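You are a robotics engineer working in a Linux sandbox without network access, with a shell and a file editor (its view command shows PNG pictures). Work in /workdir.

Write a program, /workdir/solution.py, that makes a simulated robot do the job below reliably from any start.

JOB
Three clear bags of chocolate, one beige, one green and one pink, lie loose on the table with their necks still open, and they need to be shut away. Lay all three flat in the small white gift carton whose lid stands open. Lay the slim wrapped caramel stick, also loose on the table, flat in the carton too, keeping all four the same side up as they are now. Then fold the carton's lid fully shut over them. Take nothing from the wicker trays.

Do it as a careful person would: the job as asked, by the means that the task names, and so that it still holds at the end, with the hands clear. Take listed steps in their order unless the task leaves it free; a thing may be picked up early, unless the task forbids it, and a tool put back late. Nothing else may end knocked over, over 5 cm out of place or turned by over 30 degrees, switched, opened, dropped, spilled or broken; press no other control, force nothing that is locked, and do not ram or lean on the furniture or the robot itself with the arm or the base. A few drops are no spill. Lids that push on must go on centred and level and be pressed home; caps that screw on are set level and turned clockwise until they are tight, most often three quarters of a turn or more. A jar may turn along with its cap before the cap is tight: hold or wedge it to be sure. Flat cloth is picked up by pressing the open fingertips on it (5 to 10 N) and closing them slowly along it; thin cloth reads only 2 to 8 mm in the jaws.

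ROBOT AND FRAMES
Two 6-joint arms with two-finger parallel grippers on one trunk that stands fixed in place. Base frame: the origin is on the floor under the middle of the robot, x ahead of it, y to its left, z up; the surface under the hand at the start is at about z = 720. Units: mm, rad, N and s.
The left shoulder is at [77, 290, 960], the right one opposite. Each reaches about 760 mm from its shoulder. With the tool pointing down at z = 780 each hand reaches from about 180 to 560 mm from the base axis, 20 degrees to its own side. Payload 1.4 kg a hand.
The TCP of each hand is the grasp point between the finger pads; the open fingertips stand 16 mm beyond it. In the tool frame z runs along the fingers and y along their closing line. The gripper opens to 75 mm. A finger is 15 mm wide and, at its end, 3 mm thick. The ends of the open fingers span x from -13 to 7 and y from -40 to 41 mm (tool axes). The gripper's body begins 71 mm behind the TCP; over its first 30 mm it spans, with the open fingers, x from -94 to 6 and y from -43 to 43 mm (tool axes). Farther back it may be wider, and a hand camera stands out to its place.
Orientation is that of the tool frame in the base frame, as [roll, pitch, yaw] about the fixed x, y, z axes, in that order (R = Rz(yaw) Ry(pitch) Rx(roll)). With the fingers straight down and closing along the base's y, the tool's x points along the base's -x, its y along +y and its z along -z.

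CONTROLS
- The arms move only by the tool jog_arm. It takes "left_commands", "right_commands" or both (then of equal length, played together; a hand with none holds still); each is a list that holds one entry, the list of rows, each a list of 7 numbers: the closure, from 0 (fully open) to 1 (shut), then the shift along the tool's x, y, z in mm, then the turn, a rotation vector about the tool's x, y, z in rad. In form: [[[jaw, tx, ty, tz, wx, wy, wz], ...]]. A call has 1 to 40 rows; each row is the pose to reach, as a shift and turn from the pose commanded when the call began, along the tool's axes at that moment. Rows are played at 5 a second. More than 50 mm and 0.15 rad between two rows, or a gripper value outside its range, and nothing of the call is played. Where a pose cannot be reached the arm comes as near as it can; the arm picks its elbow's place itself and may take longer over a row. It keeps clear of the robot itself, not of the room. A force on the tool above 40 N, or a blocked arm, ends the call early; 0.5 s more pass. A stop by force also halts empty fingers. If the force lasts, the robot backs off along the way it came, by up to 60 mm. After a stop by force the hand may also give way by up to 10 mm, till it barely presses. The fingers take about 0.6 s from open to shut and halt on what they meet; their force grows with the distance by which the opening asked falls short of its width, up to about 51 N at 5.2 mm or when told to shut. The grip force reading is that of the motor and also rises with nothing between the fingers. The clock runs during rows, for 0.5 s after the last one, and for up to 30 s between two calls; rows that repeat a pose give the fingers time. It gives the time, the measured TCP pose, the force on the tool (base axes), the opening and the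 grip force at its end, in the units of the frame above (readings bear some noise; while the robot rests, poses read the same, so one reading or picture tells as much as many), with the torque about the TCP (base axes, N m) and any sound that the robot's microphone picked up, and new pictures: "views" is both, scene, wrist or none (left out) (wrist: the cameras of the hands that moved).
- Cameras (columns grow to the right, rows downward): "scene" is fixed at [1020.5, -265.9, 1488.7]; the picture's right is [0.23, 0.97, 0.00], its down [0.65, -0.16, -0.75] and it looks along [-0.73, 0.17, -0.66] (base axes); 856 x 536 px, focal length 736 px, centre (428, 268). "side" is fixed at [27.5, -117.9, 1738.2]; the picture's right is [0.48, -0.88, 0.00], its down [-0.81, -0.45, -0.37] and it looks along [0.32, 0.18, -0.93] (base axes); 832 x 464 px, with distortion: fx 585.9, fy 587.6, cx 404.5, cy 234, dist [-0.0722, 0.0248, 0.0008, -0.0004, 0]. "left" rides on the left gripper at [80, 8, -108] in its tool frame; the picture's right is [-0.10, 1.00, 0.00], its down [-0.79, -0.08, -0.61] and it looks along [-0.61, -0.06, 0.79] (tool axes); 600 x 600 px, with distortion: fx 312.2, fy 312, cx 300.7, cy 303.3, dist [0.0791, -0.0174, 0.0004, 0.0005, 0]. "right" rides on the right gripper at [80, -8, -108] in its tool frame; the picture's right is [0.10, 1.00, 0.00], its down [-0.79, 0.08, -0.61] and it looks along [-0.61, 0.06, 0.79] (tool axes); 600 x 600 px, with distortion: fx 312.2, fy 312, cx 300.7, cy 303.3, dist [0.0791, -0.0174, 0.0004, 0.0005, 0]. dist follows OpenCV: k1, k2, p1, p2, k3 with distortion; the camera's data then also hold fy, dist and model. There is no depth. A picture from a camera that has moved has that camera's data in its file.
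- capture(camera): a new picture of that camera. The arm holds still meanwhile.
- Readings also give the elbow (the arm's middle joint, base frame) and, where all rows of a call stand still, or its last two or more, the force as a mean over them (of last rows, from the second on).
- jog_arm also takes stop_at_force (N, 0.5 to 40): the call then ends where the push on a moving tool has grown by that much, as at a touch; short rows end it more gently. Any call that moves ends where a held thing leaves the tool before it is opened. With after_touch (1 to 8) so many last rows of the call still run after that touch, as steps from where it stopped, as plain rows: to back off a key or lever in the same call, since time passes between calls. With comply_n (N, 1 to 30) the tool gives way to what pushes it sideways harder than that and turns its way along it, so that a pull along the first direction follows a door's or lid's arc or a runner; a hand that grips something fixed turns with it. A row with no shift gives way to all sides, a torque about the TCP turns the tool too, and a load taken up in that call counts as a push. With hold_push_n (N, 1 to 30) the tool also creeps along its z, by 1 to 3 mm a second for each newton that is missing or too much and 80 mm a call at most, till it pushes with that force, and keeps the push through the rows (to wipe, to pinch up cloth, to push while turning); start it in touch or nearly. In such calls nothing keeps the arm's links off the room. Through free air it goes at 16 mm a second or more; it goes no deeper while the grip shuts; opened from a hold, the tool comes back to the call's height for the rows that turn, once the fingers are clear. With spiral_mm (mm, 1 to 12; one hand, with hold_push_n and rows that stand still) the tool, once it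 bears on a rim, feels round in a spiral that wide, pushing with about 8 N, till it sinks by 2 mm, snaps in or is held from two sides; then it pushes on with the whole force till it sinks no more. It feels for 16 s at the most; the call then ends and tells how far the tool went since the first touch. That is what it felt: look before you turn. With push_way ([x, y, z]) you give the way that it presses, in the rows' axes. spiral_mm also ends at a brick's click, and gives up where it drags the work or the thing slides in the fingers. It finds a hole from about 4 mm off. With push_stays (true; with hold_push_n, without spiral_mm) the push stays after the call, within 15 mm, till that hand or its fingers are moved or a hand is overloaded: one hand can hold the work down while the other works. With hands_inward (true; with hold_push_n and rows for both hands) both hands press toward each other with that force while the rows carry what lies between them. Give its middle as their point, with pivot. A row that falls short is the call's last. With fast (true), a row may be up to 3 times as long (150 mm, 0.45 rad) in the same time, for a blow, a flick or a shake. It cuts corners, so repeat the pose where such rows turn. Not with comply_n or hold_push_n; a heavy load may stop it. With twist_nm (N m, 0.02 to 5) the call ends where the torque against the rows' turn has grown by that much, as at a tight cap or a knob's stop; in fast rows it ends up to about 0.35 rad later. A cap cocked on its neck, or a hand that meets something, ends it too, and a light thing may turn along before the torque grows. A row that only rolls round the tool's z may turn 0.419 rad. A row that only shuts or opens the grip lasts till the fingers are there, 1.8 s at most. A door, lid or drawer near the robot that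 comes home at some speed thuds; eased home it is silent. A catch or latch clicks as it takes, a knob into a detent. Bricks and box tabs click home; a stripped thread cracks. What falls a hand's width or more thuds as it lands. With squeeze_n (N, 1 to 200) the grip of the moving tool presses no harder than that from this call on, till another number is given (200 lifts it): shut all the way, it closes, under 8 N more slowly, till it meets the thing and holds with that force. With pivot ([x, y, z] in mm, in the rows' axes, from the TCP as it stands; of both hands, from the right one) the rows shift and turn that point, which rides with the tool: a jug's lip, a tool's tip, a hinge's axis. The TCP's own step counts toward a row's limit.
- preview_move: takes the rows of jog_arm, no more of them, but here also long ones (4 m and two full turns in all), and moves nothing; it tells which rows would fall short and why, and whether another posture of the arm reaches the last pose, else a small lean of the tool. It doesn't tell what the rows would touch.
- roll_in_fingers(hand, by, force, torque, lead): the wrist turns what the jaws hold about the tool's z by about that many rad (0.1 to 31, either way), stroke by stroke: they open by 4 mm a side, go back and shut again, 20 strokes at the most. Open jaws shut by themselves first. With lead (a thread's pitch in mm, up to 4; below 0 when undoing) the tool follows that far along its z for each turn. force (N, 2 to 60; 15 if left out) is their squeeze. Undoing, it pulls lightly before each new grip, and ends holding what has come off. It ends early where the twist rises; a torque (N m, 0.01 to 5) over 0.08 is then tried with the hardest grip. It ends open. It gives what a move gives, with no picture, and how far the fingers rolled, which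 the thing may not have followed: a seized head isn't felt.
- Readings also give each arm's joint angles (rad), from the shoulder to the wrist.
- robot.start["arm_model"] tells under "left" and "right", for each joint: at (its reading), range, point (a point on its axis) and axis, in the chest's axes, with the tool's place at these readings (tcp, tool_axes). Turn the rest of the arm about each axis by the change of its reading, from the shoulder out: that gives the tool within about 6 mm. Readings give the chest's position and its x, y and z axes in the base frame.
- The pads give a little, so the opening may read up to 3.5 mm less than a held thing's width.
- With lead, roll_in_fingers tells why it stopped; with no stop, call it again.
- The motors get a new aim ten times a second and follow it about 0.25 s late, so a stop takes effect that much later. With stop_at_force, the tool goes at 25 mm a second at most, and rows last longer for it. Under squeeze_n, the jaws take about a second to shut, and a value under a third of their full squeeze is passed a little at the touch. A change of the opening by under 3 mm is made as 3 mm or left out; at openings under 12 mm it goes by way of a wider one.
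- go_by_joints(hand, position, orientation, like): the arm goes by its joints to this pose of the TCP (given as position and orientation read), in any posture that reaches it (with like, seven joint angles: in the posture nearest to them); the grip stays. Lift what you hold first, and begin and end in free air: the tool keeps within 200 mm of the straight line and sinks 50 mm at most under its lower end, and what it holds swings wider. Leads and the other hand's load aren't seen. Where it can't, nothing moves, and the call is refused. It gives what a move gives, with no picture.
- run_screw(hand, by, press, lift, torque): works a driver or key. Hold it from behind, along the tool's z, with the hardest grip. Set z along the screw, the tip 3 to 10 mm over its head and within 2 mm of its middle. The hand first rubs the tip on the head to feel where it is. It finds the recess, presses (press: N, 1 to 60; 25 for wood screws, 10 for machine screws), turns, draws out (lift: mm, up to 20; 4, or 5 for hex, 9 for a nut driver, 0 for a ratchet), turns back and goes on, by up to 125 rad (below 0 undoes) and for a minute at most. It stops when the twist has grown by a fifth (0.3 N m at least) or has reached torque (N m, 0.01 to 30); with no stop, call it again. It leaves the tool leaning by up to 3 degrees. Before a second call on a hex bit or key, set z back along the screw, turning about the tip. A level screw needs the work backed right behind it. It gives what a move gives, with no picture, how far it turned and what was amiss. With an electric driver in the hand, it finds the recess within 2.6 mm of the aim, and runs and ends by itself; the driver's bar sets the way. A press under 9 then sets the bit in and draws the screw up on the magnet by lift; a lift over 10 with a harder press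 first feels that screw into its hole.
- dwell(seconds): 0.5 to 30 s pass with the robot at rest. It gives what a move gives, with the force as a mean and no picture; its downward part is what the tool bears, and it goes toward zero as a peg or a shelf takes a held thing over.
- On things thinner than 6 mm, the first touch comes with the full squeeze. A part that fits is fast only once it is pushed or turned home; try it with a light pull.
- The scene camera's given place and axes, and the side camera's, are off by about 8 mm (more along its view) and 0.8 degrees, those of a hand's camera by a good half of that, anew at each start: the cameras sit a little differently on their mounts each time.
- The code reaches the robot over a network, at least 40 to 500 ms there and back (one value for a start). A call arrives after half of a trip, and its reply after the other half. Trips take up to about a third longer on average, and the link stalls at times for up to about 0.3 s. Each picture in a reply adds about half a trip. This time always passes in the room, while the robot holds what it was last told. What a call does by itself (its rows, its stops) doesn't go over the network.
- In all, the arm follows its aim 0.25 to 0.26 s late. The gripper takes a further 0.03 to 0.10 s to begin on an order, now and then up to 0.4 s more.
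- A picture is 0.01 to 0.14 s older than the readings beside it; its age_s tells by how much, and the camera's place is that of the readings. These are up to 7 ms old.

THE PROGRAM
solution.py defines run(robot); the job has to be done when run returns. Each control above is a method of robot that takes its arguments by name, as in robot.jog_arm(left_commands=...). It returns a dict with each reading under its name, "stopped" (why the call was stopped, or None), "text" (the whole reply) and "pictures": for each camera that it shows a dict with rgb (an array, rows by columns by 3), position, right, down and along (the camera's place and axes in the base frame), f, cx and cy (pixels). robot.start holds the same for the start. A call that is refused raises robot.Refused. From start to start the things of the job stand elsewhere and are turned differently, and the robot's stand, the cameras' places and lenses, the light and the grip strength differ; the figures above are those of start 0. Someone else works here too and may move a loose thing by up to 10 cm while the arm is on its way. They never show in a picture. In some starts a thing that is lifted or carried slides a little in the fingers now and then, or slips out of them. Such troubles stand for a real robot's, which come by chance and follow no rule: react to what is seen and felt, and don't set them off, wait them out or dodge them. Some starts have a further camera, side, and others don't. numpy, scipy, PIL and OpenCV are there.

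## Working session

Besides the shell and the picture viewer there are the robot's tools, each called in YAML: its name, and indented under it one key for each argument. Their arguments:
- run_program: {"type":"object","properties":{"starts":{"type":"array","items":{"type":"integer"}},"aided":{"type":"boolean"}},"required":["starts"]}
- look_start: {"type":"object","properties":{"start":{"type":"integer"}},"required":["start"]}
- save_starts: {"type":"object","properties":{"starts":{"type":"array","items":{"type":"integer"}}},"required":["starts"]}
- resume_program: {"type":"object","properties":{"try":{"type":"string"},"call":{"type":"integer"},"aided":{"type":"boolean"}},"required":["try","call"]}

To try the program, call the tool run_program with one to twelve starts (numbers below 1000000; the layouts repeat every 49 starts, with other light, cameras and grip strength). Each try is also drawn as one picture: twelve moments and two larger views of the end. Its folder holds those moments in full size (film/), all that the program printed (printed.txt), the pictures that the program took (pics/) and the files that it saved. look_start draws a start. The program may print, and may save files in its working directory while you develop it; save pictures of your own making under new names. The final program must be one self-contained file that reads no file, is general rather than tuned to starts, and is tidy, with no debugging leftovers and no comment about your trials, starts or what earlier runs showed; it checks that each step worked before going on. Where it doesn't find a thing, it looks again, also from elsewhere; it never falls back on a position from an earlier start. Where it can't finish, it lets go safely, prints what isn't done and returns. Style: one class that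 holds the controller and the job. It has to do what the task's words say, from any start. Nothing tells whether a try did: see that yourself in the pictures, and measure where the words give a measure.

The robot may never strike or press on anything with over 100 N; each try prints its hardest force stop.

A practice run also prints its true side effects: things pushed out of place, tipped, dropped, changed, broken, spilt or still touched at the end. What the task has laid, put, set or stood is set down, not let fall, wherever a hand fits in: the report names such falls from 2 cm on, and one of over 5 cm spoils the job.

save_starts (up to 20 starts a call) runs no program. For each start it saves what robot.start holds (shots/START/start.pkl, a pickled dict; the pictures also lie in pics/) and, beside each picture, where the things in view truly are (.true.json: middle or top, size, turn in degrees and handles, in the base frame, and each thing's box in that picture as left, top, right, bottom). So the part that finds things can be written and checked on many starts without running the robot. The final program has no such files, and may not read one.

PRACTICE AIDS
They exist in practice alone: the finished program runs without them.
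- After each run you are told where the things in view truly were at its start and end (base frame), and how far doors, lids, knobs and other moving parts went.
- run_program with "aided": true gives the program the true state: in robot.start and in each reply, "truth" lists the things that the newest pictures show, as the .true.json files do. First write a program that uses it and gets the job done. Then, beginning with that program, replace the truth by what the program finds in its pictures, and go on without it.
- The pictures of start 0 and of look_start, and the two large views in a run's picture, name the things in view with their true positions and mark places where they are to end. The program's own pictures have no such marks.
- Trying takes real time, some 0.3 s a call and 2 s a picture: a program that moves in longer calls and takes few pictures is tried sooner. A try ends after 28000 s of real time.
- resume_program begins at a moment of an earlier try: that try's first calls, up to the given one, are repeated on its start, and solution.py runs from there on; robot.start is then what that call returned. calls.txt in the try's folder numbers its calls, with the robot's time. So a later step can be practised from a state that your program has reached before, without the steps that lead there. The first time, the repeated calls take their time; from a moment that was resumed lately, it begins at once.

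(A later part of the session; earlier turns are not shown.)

```bash
cd /workdir && ls && wc -l src/*.py && cat build.sh && cat src/a_head.py src/b_geo.py src/c_arm.py
```

```text
L.sh
an1.py
an2.py
an3.py
an4.py
an5.py
an6.py
build.sh
cal.pkl
cal5.pkl
dry.py
ed.py
exp1.py
exp2.py
exp3.py
exp4.py
explib.py
fits.pkl
kin.py
mont.py
pics
prog.py
rep.py
runs
shots
solution.py
src
src_v1
start0
summ.py
t1.py
t10.py
t11.py
t12.py
t13.py
t2.py
t3.py
t4.py
t5.py
t6.py
t7.py
t8.py
t9.py
t_plan.py
t_see.py
t_see2.py
t_see3.py
v
vis.py
   64 src/a_head.py
  155 src/b_geo.py
  159 src/c_arm.py
  321 src/d_see.py
   73 src/dev.py
  224 src/e_plan.py
  357 src/f_job.py
 1353 total
#!/bin/sh
cd /workdir; cat src/a_head.py src/b_geo.py src/c_arm.py src/d_see.py src/e_plan.py src/f_job.py > prog.py
if [ "$1" = final ]; then cp prog.py solution.py; else cat prog.py src/dev.py > solution.py; fi
python3 -c "import ast;ast.parse(open('solution.py').read())"; wc -l prog.py
"""Lay three chocolate bags and a caramel stick in a gift carton and fold its lid shut.

The carton, whose shape is known, also serves to calibrate each arm and its camera. Every
packet is found again from close by before it is gripped, and is set down on a stack in the
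middle of the carton. Poses are 4 x 4 matrices in the base frame; units are mm, rad and N.
"""
from itertools import product
from types import SimpleNamespace as Record

import cv2
import numpy as np
from numpy.linalg import inv, norm
from scipy.optimize import least_squares
from scipy.spatial.transform import Rotation

DEG = np.pi / 180
HANDS = {"left": 1, "right": -1}

# The table's height, and the middle and half sizes of the area that is searched.
TABLE = 720.0
AREA_MIDDLE, AREA = (480, 30), (360, 660)

# The carton's frame lies on the table under its middle, with x toward the hinge.
HALF_WIDTH, HALF_LENGTH, RIM, FLOOR = 55.3, 80.5, 38.6, 4.0
LID, FLAP, LID_OPEN = 111.0, 16.0, 121 * DEG

# A packet's frame lies under its middle, with x toward the neck. Film and sweet are half
# sizes; the sweet's middle lies at x = sweet_at. Closing jaws straighten it from up to skew.
BAG = Record(name="bag", film=(63, 23), sweet=(36.5, 16), sweet_at=-20,
             grip=43.5, thick=8.5, skew=30 * DEG)
STICK = Record(name="caramel stick", film=(57, 14), sweet=(32.5, 6), sweet_at=-13,
               grip=28.5, thick=7.0, skew=45 * DEG)

# The arm: which readings are joints, their lag by friction, the links' masses (kg), the
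# joints' usual give under load (rad per N m) and the usual error of their readings. At
# home, straight ahead and pointing down, the TCP lies about where it is read.
JOINTS = [0, 1, 3, 4, 5, 6]
LAG = np.array([4.0, 10.0, 6.0, 4.5, 6.0, 5.5]) * 1e-3
MASSES = np.array([0, 1.47, 0.98, 0.47, 0.4, 0.7])
SAG = np.array([0, 0.6, 0.4, 4.5, 6, 0]) * 1e-3
MISREAD = np.array([0.4, 0.3, 0.3, 2.5, 2.5, 2.5]) * DEG
HOME = np.array([0, 0.2, 1.66, 1.285, 1.571, 0])

# The hand in its tool frame: the widest opening, the point of touch, the open fingers' tips and a
# finger's corners as the camera sees them, and balls (x, y, z, radius) that fill the hand.
JAW = 75.0
TIP = np.array([4.0, 0, 16])
SEEN_TIPS = np.array([[5.2, 39.5, 14.6], [5.2, -39.5, 14.6]])
FINGER_OUTLINE = np.array([[9, -1, 16], [9, 4, 16], [-13, -1, 10], [-38, -1, -25],
                           [-60, -1, -60], [7, 33, -58]])
FINGER_BALLS = np.array([[2, 2, 12, 4], [-7, 2, 11, 4], [0, 3, 0, 6], [-14, 3, -2, 6],
                         [-2, 4, -18, 8], [-25, 4, -18, 8], [-4, 5, -38, 11], [-42, 5, -38, 11],
                         [-8, 5, -60, 15], [-42, 5, -60, 15], [-70, 5, -64, 14]])
TIP_BALLS = 12
PALM_BALLS = np.array([[x, y, -82, 20] for x in (-14, -74) for y in (-27, 0, 27)]
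                      + [[-44, 0, z, 36] for z in (-110, -140, -170)]
                      + [[80, 0, -113, 22], [50, 0, -122, 12], [20, 0, -128, 12]])

# The robot's base plate, with the room that the robot keeps round it: middle and half sizes.
BASE_PLATE = (0, 0, 810), (168, 450, 52)

# How far the jaws part to let go, and how far the carton is slid to make room for a hand.
RELEASE, SHOVE = 10.0, 35.0


def pose(position=(0, 0, 0), turn=(0, 0, 0)):
    """Poses from positions and rotation vectors, which broadcast against each other."""
    position, turn = np.broadcast_arrays(np.asarray(position, float), np.asarray(turn, float))
    out = np.zeros(position.shape[:-1] + (4, 4))
    rotation = Rotation.from_rotvec(turn.reshape(-1, 3).copy()).as_matrix()
    out[..., :3, :3] = rotation.reshape(out.shape[:-2] + (3, 3))
    out[..., :3, 3], out[..., 3, 3] = position, 1
    return out


def shift(x=0.0, y=0.0, z=0.0):
    return pose(np.stack(np.broadcast_arrays(x, y, z), -1))


def spin(axis, angle):
    return pose(turn=np.multiply.outer(angle, np.eye(3)["xyz".index(axis)]))


def on_table(x, y, yaw):
    return shift(x, y, TABLE) @ spin("z", yaw)


def from_axes(position, axes):
    return pose(position, Rotation.from_matrix(np.transpose(axes)).as_rotvec())


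def hand_pose(frame, facing=0.0, pitch=0.0, lean=0.0):
    """Tool poses with the fingertips at a frame's origin; pitch swings them the way they face."""
    return frame @ spin("z", facing) @ spin("x", lean) @ spin("y", np.pi - pitch) @ pose(-TIP)


def yaw_of(frame):
    return np.arctan2(frame[..., 1, 0], frame[..., 0, 0])


def levelled(frame):
    return on_table(frame[0, 3], frame[1, 3], yaw_of(frame))


def turn_of(frame):
    return Rotation.from_matrix(frame[..., :3, :3]).as_rotvec()


def apart(one, other):
    """Distance between two frames as seen from above."""
    return norm(one[..., :2, 3] - other[..., :2, 3], axis=-1)


def carry(frame, points):
    """Points (n x 3) given in one frame or many, expressed in the parent frame."""
    return points @ np.swapaxes(frame[..., :3, :3], -1, -2) + frame[..., None, :3, 3]


def place_of(frame, point):
    return frame[..., :3, :3] @ point + frame[..., :3, 3]


def angle_about(axis, one, other):
    """The turn about a unit axis that takes one direction to the other."""
    return np.arctan2(np.cross(one, other) @ axis,
                      (one * other).sum(-1) - (one @ axis) * (other @ axis))


def wrap(angle, period=2 * np.pi):
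    return (angle + period / 2) % period - period / 2


def ramp(value, zero, one):
    return np.clip((value - zero) / (one - zero), 0, 1)


def grid(*axes):
    """All combinations of the given values, one flat array for each axis."""
    return [a.ravel().astype(float) for a in np.meshgrid(*axes, indexing="ij")]


def span(limit, step):
    return np.arange(-int(limit / step), int(limit / step) + 1) * step


def project(view, points, camera=None):
    """Pixels at which a view shows the points."""
    camera = view.camera if camera is None else camera
    local = (points - camera[:3, 3]) @ camera[:3, :3]
    depth = np.maximum(local[..., 2], 1e-3)
    x, y = np.clip(local[..., 0] / depth, -1.5, 1.5), np.clip(local[..., 1] / depth, -1.5, 1.5)
    k1, k2, p1, p2, k3 = view.dist
    r = np.minimum(x * x + y * y, 2.5)
    gain = 1 + r * (k1 + r * (k2 + r * k3))
    return np.stack([x * gain + 2 * p1 * x * y + p2 * (r + 2 * x * x),
                     y * gain + 2 * p2 * x * y + p1 * (r + 2 * y * y)], -1) * view.f + view.centre


def sample(image, pixels, outside=0.0):
    """Values of an image at a list or a table of pixels."""
    table = pixels.reshape(-1, pixels.shape[-2], 2).astype(np.float32)
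    values = cv2.remap(image, table, None, cv2.INTER_LINEAR, borderValue=outside)
    return values.reshape(pixels.shape[:-1] + image.shape[2:])


def blur(image, sigma):
    return cv2.GaussianBlur(image.astype(np.float32), (0, 0), sigma)


def cover(mask, pixels):
    """Mark the convex hull of the pixels in a mask."""
    cv2.fillConvexPoly(mask, cv2.convexHull(np.round(pixels).astype(np.int32)), 1)


def outline_of(shape):
    """Points in pairs just inside a packet's long edges, from its foot to its neck."""
    x, y = grid(np.linspace(-1, 1, 7), (-1, 1))
    return np.c_[x * (shape.film[0] - 4), y * (shape.film[1] - 4), 4 + 0 * x]


def carton_faces(lid):
    """Corners of the four walls, the floor, the lid and its flap in the carton's frame."""
    foot = np.array([[1, 1, 0], [1, -1, 0], [-1, -1, 0], [-1, 1, 0]]) * [HALF_WIDTH, HALF_LENGTH, 0]
    rim = foot + [0, 0, RIM]
    out, inward = np.array([[-np.cos(lid), 0, np.sin(lid)], [-np.sin(lid), 0, -np.cos(lid)]])
    fold = rim[:2] + (LID - 2.3) * out + [[0, -2, 0], [0, 2, 0]]
    walls = [[foot[i], foot[i - 1], rim[i - 1], rim[i]] for i in range(4)]
    return np.array(walls + [foot + [0, 0, 2],
                             [rim[0], rim[1], rim[1] + LID * out, rim[0] + LID * out],
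                             [fold[0], fold[1], fold[1] + FLAP * inward, fold[0] + FLAP * inward]])


def unobstructed(points, eye, lid):
    """Which points the carton leaves in sight of the eye (all in the carton's frame)."""
    rays = eye - points
    length = norm(rays, axis=-1)
    free = np.ones(length.shape, bool)
    for face in carton_faces(lid):
        sides = face[[1, 3]] - face[0]
        normal = np.cross(*sides)
        part = ((face[0] - points) @ normal) / (rays @ normal + 1e-9)
        hit = (points + part[..., None] * rays - face[0]) @ sides.T / (sides ** 2).sum(1)
        free &= ~((part * length > 0.5) & (part < 1) & (abs(hit - 0.5) < 0.5).all(-1))
    return free


def carton_edges(eye, lid):
    """Points on the carton's edges that the eye can see, and the edges' directions there."""
    faces = carton_faces(lid)
    lines = [wall[pair] for wall in faces[:4] for pair in ([0, 1], [2, 3], [0, 3])]
    lines += [faces[5][pair] for pair in ([1, 2], [2, 3], [3, 0])] + [faces[6][[2, 3]]]
    points, along = [], []
    for a, b in lines:
        count = int(norm(b - a) / 8)
        points += [a + (b - a) * (i + 0.5) / count for i in range(count)]
        along += [(b - a) / norm(b - a)] * count
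    seen = unobstructed(np.array(points), eye, lid)
    return np.array(points)[seen], np.array(along)[seen]



class CartonPacker:
    """The robot's controller and the job. A step that fails raises RuntimeError."""

    def __init__(self, robot):
        self.robot, self.readings = robot, dict(robot.start)
        self.arms = {hand: self.make_arm(hand) for hand in HANDS}
        self.nudges = {name: np.eye(4) for name in robot.start["pictures"] if name not in HANDS}
        self.carton = self.clutter = self.stray = None
        self.loose, self.packed, self.tried = [], [], []
        self.random, self.shoved = np.random.default_rng(0), False

    # ------------------------------------------------------------------ the arm's geometry

    def make_arm(self, hand):
        start = self.readings
        model = {key: np.array(value) for key, value in start["arm_model"][hand].items()}
        chest = from_axes(start["chest position"], start["chest axes"])
        axes, points = model["axis"][JOINTS] @ chest[:3, :3].T, carry(chest, model["point"][JOINTS])
        axes /= norm(axes, axis=1, keepdims=True)
        twists = np.zeros((6, 4, 4))
        twists[:, :3, :3], twists[:, :3, 3] = np.cross(np.eye(3), axes[:, None]), np.cross(points, axes)
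        tool = pose(start[f"{hand}_position"],
                    Rotation.from_euler("xyz", start[f"{hand}_orientation"]).as_rotvec())
        mount = inv(tool) @ self.camera_pose(start["pictures"][hand])
        return Record(hand=hand, axes=axes, points=points, twists=twists,
                      at=model["at"][JOINTS], limits=model["range"][JOINTS].T,
                      tool=chest @ from_axes(model["tcp"], model["tool_axes"]),
                      wrist=points[5] + axes[5] * (axes[5] @ (points[4] - points[5])),
                      given_mount=mount, mount=mount, offset=np.zeros(6), sag=SAG, base=np.zeros(3),
                      lead=np.zeros(6), jaw=start[f"{hand}_width"], held=None)

    def joints(self, arm):
        return np.array(self.readings[f"{arm.hand}_joint angles"])[JOINTS]

    def opening(self, arm):
        return self.readings[f"{arm.hand}_width"]

    @staticmethod
    def chain(arm, joints):
        """Tool pose, joint points and joint axes of the ideal arm at these angles."""
        turn = (joints - arm.at)[..., None, None]
        links = np.eye(4) + np.sin(turn) * arm.twists + (1 - np.cos(turn)) * (arm.twists @ arm.twists)
        for i in range(1, 6):
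            links[..., i, :, :] = links[..., i - 1, :, :] @ links[..., i, :, :]
        lines = links[..., :3, :3] @ np.dstack([arm.points, arm.axes])
        return links[..., 5, :, :] @ arm.tool, lines[..., 0] + links[..., :3, 3], lines[..., 1]

    def misreading(self, arm, joints):
        """What the true joint angles have over those read: an offset, and sag under weight."""
        tool, points, axes = self.chain(arm, joints)
        middles = (points + np.concatenate([points[..., 1:, :], tool[..., None, :3, 3]], -2)) / 2
        arms = (np.triu(np.ones((6, 6))) * MASSES) @ middles
        arms -= np.cumsum(MASSES[::-1])[::-1, None] * points
        return arm.offset + arm.sag * (np.cross(arms, [0, 0, -9.81e-3]) * axes).sum(-1)

    def tool_at(self, arm, joints=None):
        """The true tool pose at these readings, or at the present ones."""
        joints = self.joints(arm) if joints is None else joints
        return pose(arm.base) @ self.chain(arm, joints + self.misreading(arm, joints))[0]

    def joints_for(self, arm, tool):
        """Readings nearest to these true tool poses, and the room left to the arm's limits."""
        (pan, tilt, _, _, lean, roll), (base, shoulder, elbow, hinge) = arm.axes, arm.points[:4]

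        def tilted(angle):
            return pose(turn=np.multiply.outer(angle, tilt))[..., :3, :3]

        motion = pose(-arm.base) @ tool @ inv(arm.tool)
        heading = angle_about(pan, arm.wrist - base, place_of(motion, arm.wrist) - base)
        motion = pose(base, np.multiply.outer(-heading, pan)) @ pose(-base) @ motion
        pitch = angle_about(tilt, roll, motion[..., :3, :3] @ roll)
        goal = place_of(motion, arm.wrist) + tilted(pitch) @ (hinge - arm.wrist) - shoulder
        upper, fore = elbow - shoulder, hinge - elbow
        cosine = ((goal ** 2).sum(-1) - upper @ upper - fore @ fore) / (2 * norm(upper) * norm(fore))
        bend = np.arccos(np.clip(cosine, -1, 0.98)) - angle_about(tilt, upper, fore)
        lift = angle_about(tilt, upper + tilted(bend) @ fore, goal)
        rest = tilted(-pitch) @ motion[..., :3, :3]
        joints = wrap(arm.at + np.stack([heading, lift, bend, pitch - lift - bend,
                                         angle_about(lean, roll, rest @ roll),
                                         angle_about(roll, lean @ rest, lean)], -1))
        joints -= self.misreading(arm, joints)
        room = np.minimum(joints - arm.limits[0], arm.limits[1] - joints).min(-1)
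        return np.clip(joints, *arm.limits), np.minimum(room, 0.98 - cosine)

    # ------------------------------------------------------------------ moving

    def jog(self, arm, steps, **options):
        """Play tool poses, given from the one now commanded, with the jaws at arm.jaw."""
        origin = np.eye(4)
        for first in range(0, len(steps), 40):
            part = inv(origin) @ steps[first:first + 40]
            rows = np.c_[np.full(len(part), 1 - arm.jaw / JAW).clip(0, 1), part[:, :3, 3], turn_of(part)]
            self.readings.update(self.robot.jog_arm(**{f"{arm.hand}_commands": [rows.tolist()]}, **options))
            if self.readings["stopped"]:
                arm.lead = np.zeros(6)
                raise RuntimeError(f"the {arm.hand} arm was stopped: {self.readings['stopped']}")
            origin = origin @ part[-1]

    def follow(self, arm, waypoints, pace):
        """Go through joint angles, at most pace mm a row, leading each joint by its friction."""
        here = self.joints(arm)
        aims = [here + arm.lead]
        for there in waypoints:
            tools = self.chain(arm, np.linspace(here, there, 9))[0]
            steps = inv(tools[:-1]) @ tools[1:]
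            length = 8 * max(norm(steps[:, :3, 3], axis=1).max(), 330 * norm(turn_of(steps), axis=1).max())
            eased = np.sin(np.linspace(0, np.pi / 2, int(length * np.pi / 2 / pace) + 2)[1:]) ** 2
            arm.lead = np.where(abs(there - here) > 1e-3, np.sign(there - here) * LAG,
                                arm.lead.clip(-LAG, LAG))
            aims += list(here + eased[:, None] * (there - here) + arm.lead)
            here = there
        tools = self.chain(arm, np.clip(aims, *arm.limits))[0]
        self.jog(arm, inv(tools[0]) @ tools[1:])

    def slide(self, arm, tool, pace=16, within=2.0):
        """Move a short way through free air, and correct till the tool has arrived."""
        goal = self.joints_for(arm, tool)[0]
        for _ in range(3):
            self.follow(arm, [goal], pace)
            miss = norm(self.tool_at(arm)[:3, 3] - tool[:3, 3])
            if miss < within:
                return
        if miss > within + 4:
            raise RuntimeError(f"the {arm.hand} hand stays {miss:.0f} mm from its aim")

    def travel(self, arm, goal):
        """Go to joint angles round whatever stands in the way."""
        if abs(goal - self.joints(arm)).max() > 0.02:
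            self.follow(arm, self.route(arm, goal), 28 if arm.held else 36)

    def lift(self, arm, height):
        self.follow(arm, self.joints_for(arm, shift(z=np.array([0.3, 1]) * height) @ self.tool_at(arm))[0], 16)

    def lower(self, arm, tool, depths=(8, 14, 20)):
        """Sink onto whatever lies at the tool pose. Gives the height above it that was reached.

        The joints are soft, so an aim some mm too deep presses lightly and leaves the tool short
        of it. The push stays till the next move.
        """
        for depth in depths:
            goal = self.joints_for(arm, shift(z=-depth) @ tool)[0]
            self.follow(arm, [goal], 6)
            height = self.tool_at(arm)[2, 3] - tool[2, 3]
            if height + depth > 5.5:
                arm.lead += goal - self.joints(arm)
                break
        return height

    def ease(self, arm):
        """Take back the arm's push without moving it."""
        self.follow(arm, [self.joints(arm)], 6)

    def set_jaw(self, arm, width):
        """Open or shut the jaws, gently, with the arm at rest."""
        if width != arm.jaw:
            rows, arm.jaw = 4 if width else 8, min(width, JAW)
            self.jog(arm, np.tile(np.eye(4), (rows, 1, 1)), squeeze_n=10)
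```

```bash
cd /workdir && cat src/d_see.py
```

```text
    # ------------------------------------------------------------------ pictures

    def look(self, name):
        """A new picture, with its camera and with soft maps of what its pixels show."""
        picture = self.robot.capture(camera=name)["pictures"][name]
        view = Record(name=name, hand=name in HANDS, ridges=None, packets=None,
                      f=np.array([picture["f"], picture.get("fy", picture["f"])]),
                      centre=np.array([picture["cx"], picture["cy"]]) - 0.5,
                      dist=picture.get("dist", np.zeros(5)), rgb=blur(picture["rgb"], 0.7))
        view.hidden = np.zeros(view.rgb.shape[:2], np.float32)
        if view.hand:
            arm = self.arms[name]
            view.joints, view.camera = self.joints(arm), self.tool_at(arm) @ arm.mount
            view.hidden[int(project(view, np.array([6, 0, -55]), arm.mount)[1]):] = 1
            for side in (1, -1):
                finger = (FINGER_OUTLINE + [0, self.opening(arm) / 2, 0]) * [1, side, 1]
                cover(view.hidden, project(view, finger, arm.mount))
        else:
            view.camera = self.nudges[name] @ self.camera_pose(picture)
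        red, green, blue = np.moveaxis(np.log(view.rgb + 12), 2, 0)
        yellow, warm, light = (red + green) / 2 - blue, red - green, view.rgb.max(2)
        wood = (yellow > 0.45) & (warm > 0) & (warm < 0.6 * yellow) & (light > 90)
        tone, warmth, view.light = ([np.median(m[wood]) for m in (yellow, warm, light)]
                                    if wood.sum() > 2000 else (0.85, 0.22, 200))
        view.pale = 1 - yellow / tone
        view.rosy = warm - warmth * yellow / tone
        lit = ramp(light / view.light, 0.3, 0.45)
        bleached = ramp(view.pale, 0.36, 0.54)
        tinted = np.maximum(ramp(view.pale, 0.93, 0.85), ramp(abs(view.rosy), 0.06, 0.12))
        view.wood = lit * (1 - bleached) * ramp(abs(view.rosy), 0.2, 0.12)
        view.film = lit * bleached * tinted
        view.white = lit * bleached * (1 - tinted)
        view.hidden[light < 0.22 * view.light] = 1
        view.hidden = cv2.dilate(view.hidden, np.ones((5, 5)))
        return view

    @staticmethod
    def camera_pose(picture):
        return from_axes(picture["position"], [picture[axis] for axis in ("right", "down", "along")])

    @staticmethod
    def fingertips(arm, views):
        """Pixels of the open fingers' tips: the topmost patches that stay dark in all the views."""
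        dark = ramp(np.max([view.rgb.max(2) / view.light for view in views], 0), 0.65, 0.4)
        tips = []
        for corner in np.round(project(views[0], SEEN_TIPS, arm.given_mount)).astype(int) - 35:
            patch = dark[corner[1]:, corner[0]:][:80, :70]
            rows = patch.sum(1, keepdims=True) + 1e-6
            patch = patch * np.clip((60 - rows.cumsum(0)) / rows + 1, 0, 1) + 1e-9
            tips.append(corner + (patch * np.indices(patch.shape)).sum((1, 2))[::-1] / patch.sum())
        return np.array(tips)

    # ------------------------------------------------------------------ seeing the carton

    @staticmethod
    def ridge_maps(view):
        """Soft maps of the picture's edges, one for each of eight directions."""
        if view.ridges is None:
            shade = np.dstack([np.log(view.rgb.mean(2) + 12), 0.9 * view.pale])
            gx, gy = (cv2.Sobel(shade, -1, i, 1 - i, scale=1 / 8) for i in (1, 0))
            maps = []
            for angle in np.arange(8) * np.pi / 8:
                c, s = float(np.cos(angle)), float(np.sin(angle))
                across = norm(c * gx + s * gy, axis=2) - 1.5 * norm(c * gy - s * gx, axis=2)
                edge = ramp(across, 0.005, 0.06) * (1 - view.hidden)
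                maps.append(np.pad(blur(edge, 3 if view.hand else 2), 1))
            view.ridges = np.array(maps)
        return view.ridges

    def align_carton(self, view, frame, lids, reach, swing, heights=(0,)):
        """The carton's frame and lid angle near a guess that best meet the picture's edges."""
        ridges = self.ridge_maps(view)
        offsets = np.stack(grid(span(reach, 4), span(reach, 4), heights), -1)
        likely, best = 1 - 0.04 * (norm(offsets, axis=1) / reach) ** 2, (-1, frame, lids[0])
        for yaw, lid in product(span(swing, 3 * DEG), lids):
            turned = frame @ spin("z", yaw)
            points, along = carton_edges((inv(turned) @ view.camera)[:3, 3], lid)
            way = project(view, carry(turned, points + along)) - project(view, carry(turned, points))
            layer = np.round(np.arctan2(-way[:, 0], way[:, 1]) * 8 / np.pi).astype(int) % 8
            pixels = project(view, carry(turned, points) + offsets[:, None]) + 1.5
            column = np.clip(pixels[..., 0], 0, ridges.shape[2] - 1).astype(int)
            row = np.clip(pixels[..., 1], 0, ridges.shape[1] - 1).astype(int)
            score = ridges[layer, row, column].sum(1) / np.sqrt(len(points)) * likely
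            if score.max() > best[0]:
                best = (score.max(), pose(offsets[score.argmax()]) @ turned, lid)
        return best[1:]

    @staticmethod
    def nearest_edges(view, points, ahead, width):
        """For model edge points: the picture's edge nearby, its normal, weight and visibility."""
        pixels = project(view, points)
        way = project(view, ahead) - pixels
        way /= norm(way, axis=1, keepdims=True) + 1e-9
        normal, steps = way[:, ::-1] * [1, -1], span(width + 1, 0.25)
        lines = pixels[:, None] + steps[:, None] * normal[:, None]
        colour = np.mean([sample(view.rgb, lines + i * way[:, None]) for i in range(-2, 3)], 0)
        shade = colour @ [[1 / 3, 0.75], [1 / 3, 0.75], [1 / 3, -1.5]]
        slope = norm(shade[:, 4:] - shade[:, :-4], axis=2) / (colour.mean((1, 2))[:, None] + 20)
        clear = sample(view.hidden, lines, 1.0).max(1) < 0.01
        steps = steps[2:-2]
        peak = (slope * np.exp(-0.25 * (steps / width) ** 2)).argmax(1)
        weight = ramp(slope[np.arange(len(peak)), peak], 0.01, 0.05)
        weight *= clear & (abs(steps[peak]) < width)
        return pixels + steps[peak, None] * normal, normal, weight, clear

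    def fit_carton(self, view, frame, lid, doubt=1.0, hinge=1e-4):
        """Refine the carton's frame and lid angle; doubt scales how far it may leave the table."""
        play = np.array([1e3, 1e3, doubt, 0.003 * doubt, 0.003 * doubt, 10, hinge])
        state = np.zeros(7)
        for width in (9, 6, 4, 3, 2) if view.hand else (5, 3, 2, 2):
            now, angle = frame @ pose(state[:3], state[3:6]), lid + state[6]
            points, along = carton_edges((inv(now) @ view.camera)[:3, 3], angle)
            target, normal, weight, clear = self.nearest_edges(
                view, carry(now, points), carry(now, points + along), width)
            swing = np.cross([0, 1, 0], points - [HALF_WIDTH, 0, RIM])
            swing[points[:, 2] < RIM + 1e-3] = 0

            def misfit(x):
                placed = carry(frame @ pose(x[:3], x[3:6]), points + swing * (lid + x[6] - angle))
                across = ((project(view, placed) - target) * normal).sum(1)
                return np.r_[weight * np.arctan(across * 3 / width) * width / 3, x / play]

            found = least_squares(misfit, state, x_scale=[1, 1, 1] + [0.005] * 4, max_nfev=15)
            state = found.x
        met = (weight > 0.3) & (abs(found.fun[:-7]) < 0.75 * weight)
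        return Record(frame=frame @ pose(state[:3], state[3:6]), lid=lid + state[6], met=met.sum(),
                      share=met.sum() / max(clear.sum(), 1),
                      spread=np.linalg.pinv(found.jac.T @ found.jac, hermitian=True)[:6, :6])

    def carton_guesses(self, views, lid):
        """Frames at which the views agree on something pale of the carton's shape, best first."""
        x, y, yaw = grid(np.arange(200, 700, 14), np.arange(-350, 420, 14), np.arange(24) * 15 * DEG)
        frames, faces = on_table(x, y, yaw), carton_faces(lid)
        opening = faces[4] + [0, 0, RIM - 12]
        points = np.array([f[0] + u * (f[1] - f[0]) + v * (f[3] - f[0]) for f in (opening, faces[5])
                           for u in (0.08, 0.36, 0.64, 0.92) for v in (0.1, 0.5, 0.9)])
        points, score = carry(frames, points), np.zeros(len(x))
        for view in views:
            vote = (view.white + 0.7 * view.film - view.wood) * (1 - view.hidden)
            vote = blur(vote, 3) * (0.5 if view.hand else 1)
            score += np.concatenate([sample(vote, project(view, part)).mean(1)
                                     for part in np.array_split(points, 8)])
        guesses = []
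        for _ in range(8):
            i = score.argmax()
            guesses.append(frames[i])
            score[(apart(frames, frames[i]) < 50) & (abs(wrap(yaw - yaw[i])) < 40 * DEG)] = -9
        return guesses

    def match_carton(self, views, frame, lids, reach=12, swing=3.5 * DEG):
        """Each view's fit of the carton near a frame; of several lid angles, the best is refined."""
        hinge = 2 * DEG if len(lids) > 1 else 1e-4
        return [self.fit_carton(view, *self.align_carton(view, frame, lids, reach, swing), 3, hinge)
                for view in views]

    def search_carton(self, views):
        """The carton as the views show it, wherever it stands; None if they don't."""
        lid, fits = self.carton.lid if self.carton else LID_OPEN, []
        for guess in self.carton_guesses(views, lid):
            fits += self.match_carton(views, guess, [lid], 40, 21.5 * DEG)
            if any(fit.met > 100 and fit.share > 0.88 for fit in fits):
                break
        if self.carton and not self.best_fit(fits, 0.85):
            for near in (self.carton, self.best_fit(fits, 0) or self.carton):
                fits += self.match_carton(views, near.frame, np.arange(60, 125, 4) * DEG, 24, 9.5 * DEG)
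        return self.best_fit(fits, 0.6)

    @staticmethod
    def best_fit(fits, share):
        """The best of the fits that meet at least this share of the edges in sight, or None."""
        return max((fit for fit in fits if fit.share > share and fit.met > 25),
                   key=lambda fit: fit.met * fit.share ** 2, default=None)

    def track_carton(self, views):
        """Bring the carton's place up to date; if it was moved, search with every camera."""
        fit = self.best_fit(self.match_carton(views, self.carton.frame, [self.carton.lid]), 0.7)
        fit = fit or self.search_carton([self.look(name) for name in (*self.nudges, *HANDS)])
        if not fit:
            raise RuntimeError("the carton is not to be seen")
        self.carton = Record(frame=levelled(fit.frame), lid=fit.lid)

    # ------------------------------------------------------------------ seeing the packets

    def top_view(self, view, frame, half_x, half_y, step=1):
        """Pixels of a grid on a frame's plane (rows along x), and which of them are out of sight."""
        x, y = np.meshgrid(span(half_x, step), span(half_y, step), indexing="ij")
        points = carry(frame, np.dstack([x, y, 0 * x]))
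        pixels, into = project(view, points), inv(self.carton.frame)
        free = unobstructed(carry(into, points[1::3, 1::3]), (into @ view.camera)[:3, 3], self.carton.lid)
        behind = cv2.dilate(cv2.resize(np.float32(~free), x.shape[::-1]), np.ones((5, 5)))
        return pixels, np.maximum(sample(view.hidden, pixels, 1.0), behind)

    def in_carton(self, frame):
        return (abs((inv(self.carton.frame) @ frame)[:2, 3]) < [HALF_WIDTH, HALF_LENGTH]).all()

    def spot_packets(self, view):
        """Everything on the table that a view shows to be a bag or a stick."""
        step = 3
        pixels, hidden = self.top_view(view, shift(*AREA_MIDDLE, TABLE + 4), *AREA, step)
        wood, film, white = (sample(m, pixels) * (1 - hidden)
                             for m in (view.wood, view.film, view.white))
        other = 1 - wood - film - white - hidden
        within = film + 0.2 * white - wood - other
        around = wood + 0.5 * (white + hidden) - 0.5 * (other + film)
        x, y = np.meshgrid(span(81, step), span(81, step), indexing="ij")
        yaws, found = np.arange(20) * np.pi / 20, []
        for shape in (BAG, STICK):
            scores = []
            for yaw in yaws:
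                beyond = np.maximum(abs(x * np.cos(yaw) + y * np.sin(yaw)) - shape.film[0],
                                    abs(y * np.cos(yaw) - x * np.sin(yaw)) - shape.film[1])
                core, ring = beyond < -1, (beyond > 3) & (beyond < 12)
                scores.append(cv2.filter2D(within, -1, core / core.sum())
                              + cv2.filter2D(around, -1, ring / ring.sum()))
            score, turn = np.max(scores, 0), np.argmax(scores, 0)
            for _ in range(6):
                i, j = np.unravel_index(score.argmax(), score.shape)
                if score[i, j] < 1.15:
                    break
                place = AREA_MIDDLE + (np.array([i, j]) - np.array(score.shape) // 2) * step
                packet = self.fit_packet(view, shape, on_table(*place, yaws[turn[i, j]]))
                packet.score = packet.outline + packet.sweet + score[i, j] - 1
                found.append(packet)
                cv2.circle(score, (int(j), int(i)), 14, 0, -1)
        return found

    def fit_packet(self, view, shape, frame, reach=12, swing=9 * DEG, film=1.0, rosy=None):
        """Refine a packet's frame, within its plane, on the edges of its film and its sweet.

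        With the sweet's colour given as rosy, that very packet is meant, and that way round.
        """
        half_x, half_y = (int(half) + reach + 10 for half in shape.film)
        window = np.s_[half_x - reach:half_x + reach + 1, half_y - reach:half_y + reach + 1]
        shade = np.dstack([np.log(view.rgb.mean(2) + 12), 1.5 * view.rosy, 0.7 * view.pale])
        eye = (inv(frame) @ view.camera)[:3, 3]

        def border(maps, middle, size):
            """Mean of four edge maps (-x, +x, -y, +y) along a rectangle's sides, for each shift."""
            total = 0
            for edge, (axis, sign) in zip(maps, product((0, 1), (-1, 1))):
                length = 2 * int(size[1 - axis] - 2) + 1
                line = cv2.blur(edge.astype(np.float32), (1, length) if axis else (length, 1))
                at = middle + sign * size[axis] * np.eye(2)[axis]
                moved = cv2.warpAffine(line, np.array([[1, 0, -at[1]], [0, 1, -at[0]]]),
                                       line.shape[::-1])
                total = total + moved[window] * (0.3 if axis else 0.2)
            return total

        def slopes(image):
            return [cv2.Sobel(image, -1, i, 1 - i, scale=1 / 8) for i in (0, 1)]

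        best = Record(total=-1)
        for yaw in span(swing, 1.5 * DEG):
            turned = frame @ spin("z", yaw)
            pixels, hidden = self.top_view(view, turned @ shift(z=3), half_x, half_y)
            rise = slopes(sample(np.minimum(view.pale, 0.8), pixels))
            outline = border([np.tanh(np.maximum(sign * g, 0) / 0.09) * (1 - hidden)
                              for g in rise for sign in (1, -1)], 0, shape.film)
            pixels, hidden = self.top_view(view, turned @ shift(z=shape.thick - 1), half_x, half_y)
            gx, gy = (norm(g, axis=2) for g in slopes(sample(shade, pixels)))
            ends, sides = (np.tanh(np.maximum(a - b, 0) / 0.05) * (1 - hidden)
                           for a, b in ((gx, gy), (gy, gx)))
            alike = 0 * hidden if rosy is None else ramp(abs(sample(view.rosy, pixels) - rosy), 0.14, 0.05)
            alike = cv2.blur(alike, (2 * int(shape.sweet[1]) + 1, 2 * int(shape.sweet[0]) + 1))
            for way in (1, -1) if rosy is None else (1,):
                # The sweet's outline takes in those of its sides that face the camera.
                top = np.outer([-1, 1], shape.sweet) + [way * shape.sweet_at, 0]
                corners = np.vstack([top, top + (eye[:2] - top) * (shape.thick - 3) / eye[2]])
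                size = np.ptp(corners, axis=0) / 2
                sweet = border([ends, ends, sides, sides], corners.min(0) + size, size)
                colour = np.roll(alike, -way * shape.sweet_at, 0)[window]
                total = blur(film * outline + sweet + 0.6 * colour, 0.8)
                i, j = np.unravel_index(total.argmax(), total.shape)
                if total[i, j] > best.total:
                    at = turned @ shift(i - reach, j - reach) @ spin("z", (way < 0) * np.pi)
                    best = Record(frame=at, shape=shape, total=total[i, j],
                                  outline=outline[i, j], sweet=sweet[i, j], colour=colour[i, j])
        top = best.frame @ shift(shape.sweet_at, 0, shape.thick - 1)
        pixels = self.top_view(view, top, shape.sweet[0] - 3, shape.sweet[1] - 2)[0]
        best.rosy = np.median(sample(view.rosy, pixels)) if rosy is None else rosy
        return best

    def note_packets(self, views):
        """Replace the list of loose packets by what the views show, the clearest first."""
        self.loose = []
        for view in views:
            view.packets = view.packets or self.spot_packets(view)
        for packet in sorted((p for view in views for p in view.packets), key=lambda p: -p.score):
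            offsets = [abs((inv(other.frame) @ packet.frame)[:2, 3]) for other in self.loose]
            near = min(apart(packet.frame, pose(arm.points[0])) for arm in self.arms.values()) < 720
            if (packet.score > 1.25 and near and not self.in_carton(packet.frame)
                    and not any((offset < [85, 34]).all() for offset in offsets)):
                self.loose.append(packet)

    def map_clutter(self, views):
        """Map, in layers of 20 mm, the distance to space that other things may fill.

        That is where no view sees the table, save on the robot's side of the table's near edge.
        """
        x, y = np.meshgrid(span(AREA[0], 10), span(AREA[1], 10), indexing="ij")
        spots = np.dstack([x, y, 0 * x]) + [*AREA_MIDDLE, TABLE]
        points, bare, covered = spots + np.arange(14)[:, None, None, None] * [0, 0, 20], 0, 0
        for view in views:
            wood = view.wood * (1 - view.hidden) * ramp(abs(view.rosy), 0.14, 0.09)
            wood = cv2.dilate(cv2.erode(blur(wood, 1.5), np.ones((9, 9))), np.ones((7, 7)))
            pixels = project(view, points)
            bare = bare + (sample(wood, pixels) > 0.8)
            covered = covered + (sample(wood + view.hidden, pixels[0], 1.0) < 0.5)
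        table = bare[0] > 0.3 * covered
        known = [(p.frame, (*p.shape.film, 1)) for p in self.loose if p.score > 1.5]
        known.append((self.carton.frame @ shift(30), (HALF_WIDTH + 40, HALF_LENGTH + 10, 1)))
        height = 20.0 * (bare == 0).sum(0) * ~table * (self.gap(spots[..., None, :], 25, known) > 0)
        height[(bare[:3] > 0).all(0) | (bare[1:4] > 0).all(0)] = 0
        corners = cv2.approxPolyDP(cv2.convexHull(np.float32(spots[table][:, :2])), 20, True)[:, 0]
        outward = (np.roll(corners, -1, 0) - corners)[:, ::-1] * [1, -1]
        edge = outward[:, 0].argmin()
        near = (spots[..., :2] - corners[edge]) @ outward[edge] > -45 * norm(outward[edge])
        layers = [~table] + [(height > 20 * level) & ~near for level in range(1, 15)]
        self.clutter = 10 * np.array([cv2.distanceTransform(np.uint8(~layer), cv2.DIST_L2, 5).clip(0, 99)
                                      - cv2.distanceTransform(np.uint8(layer), cv2.DIST_L2, 5) for layer in layers])
```

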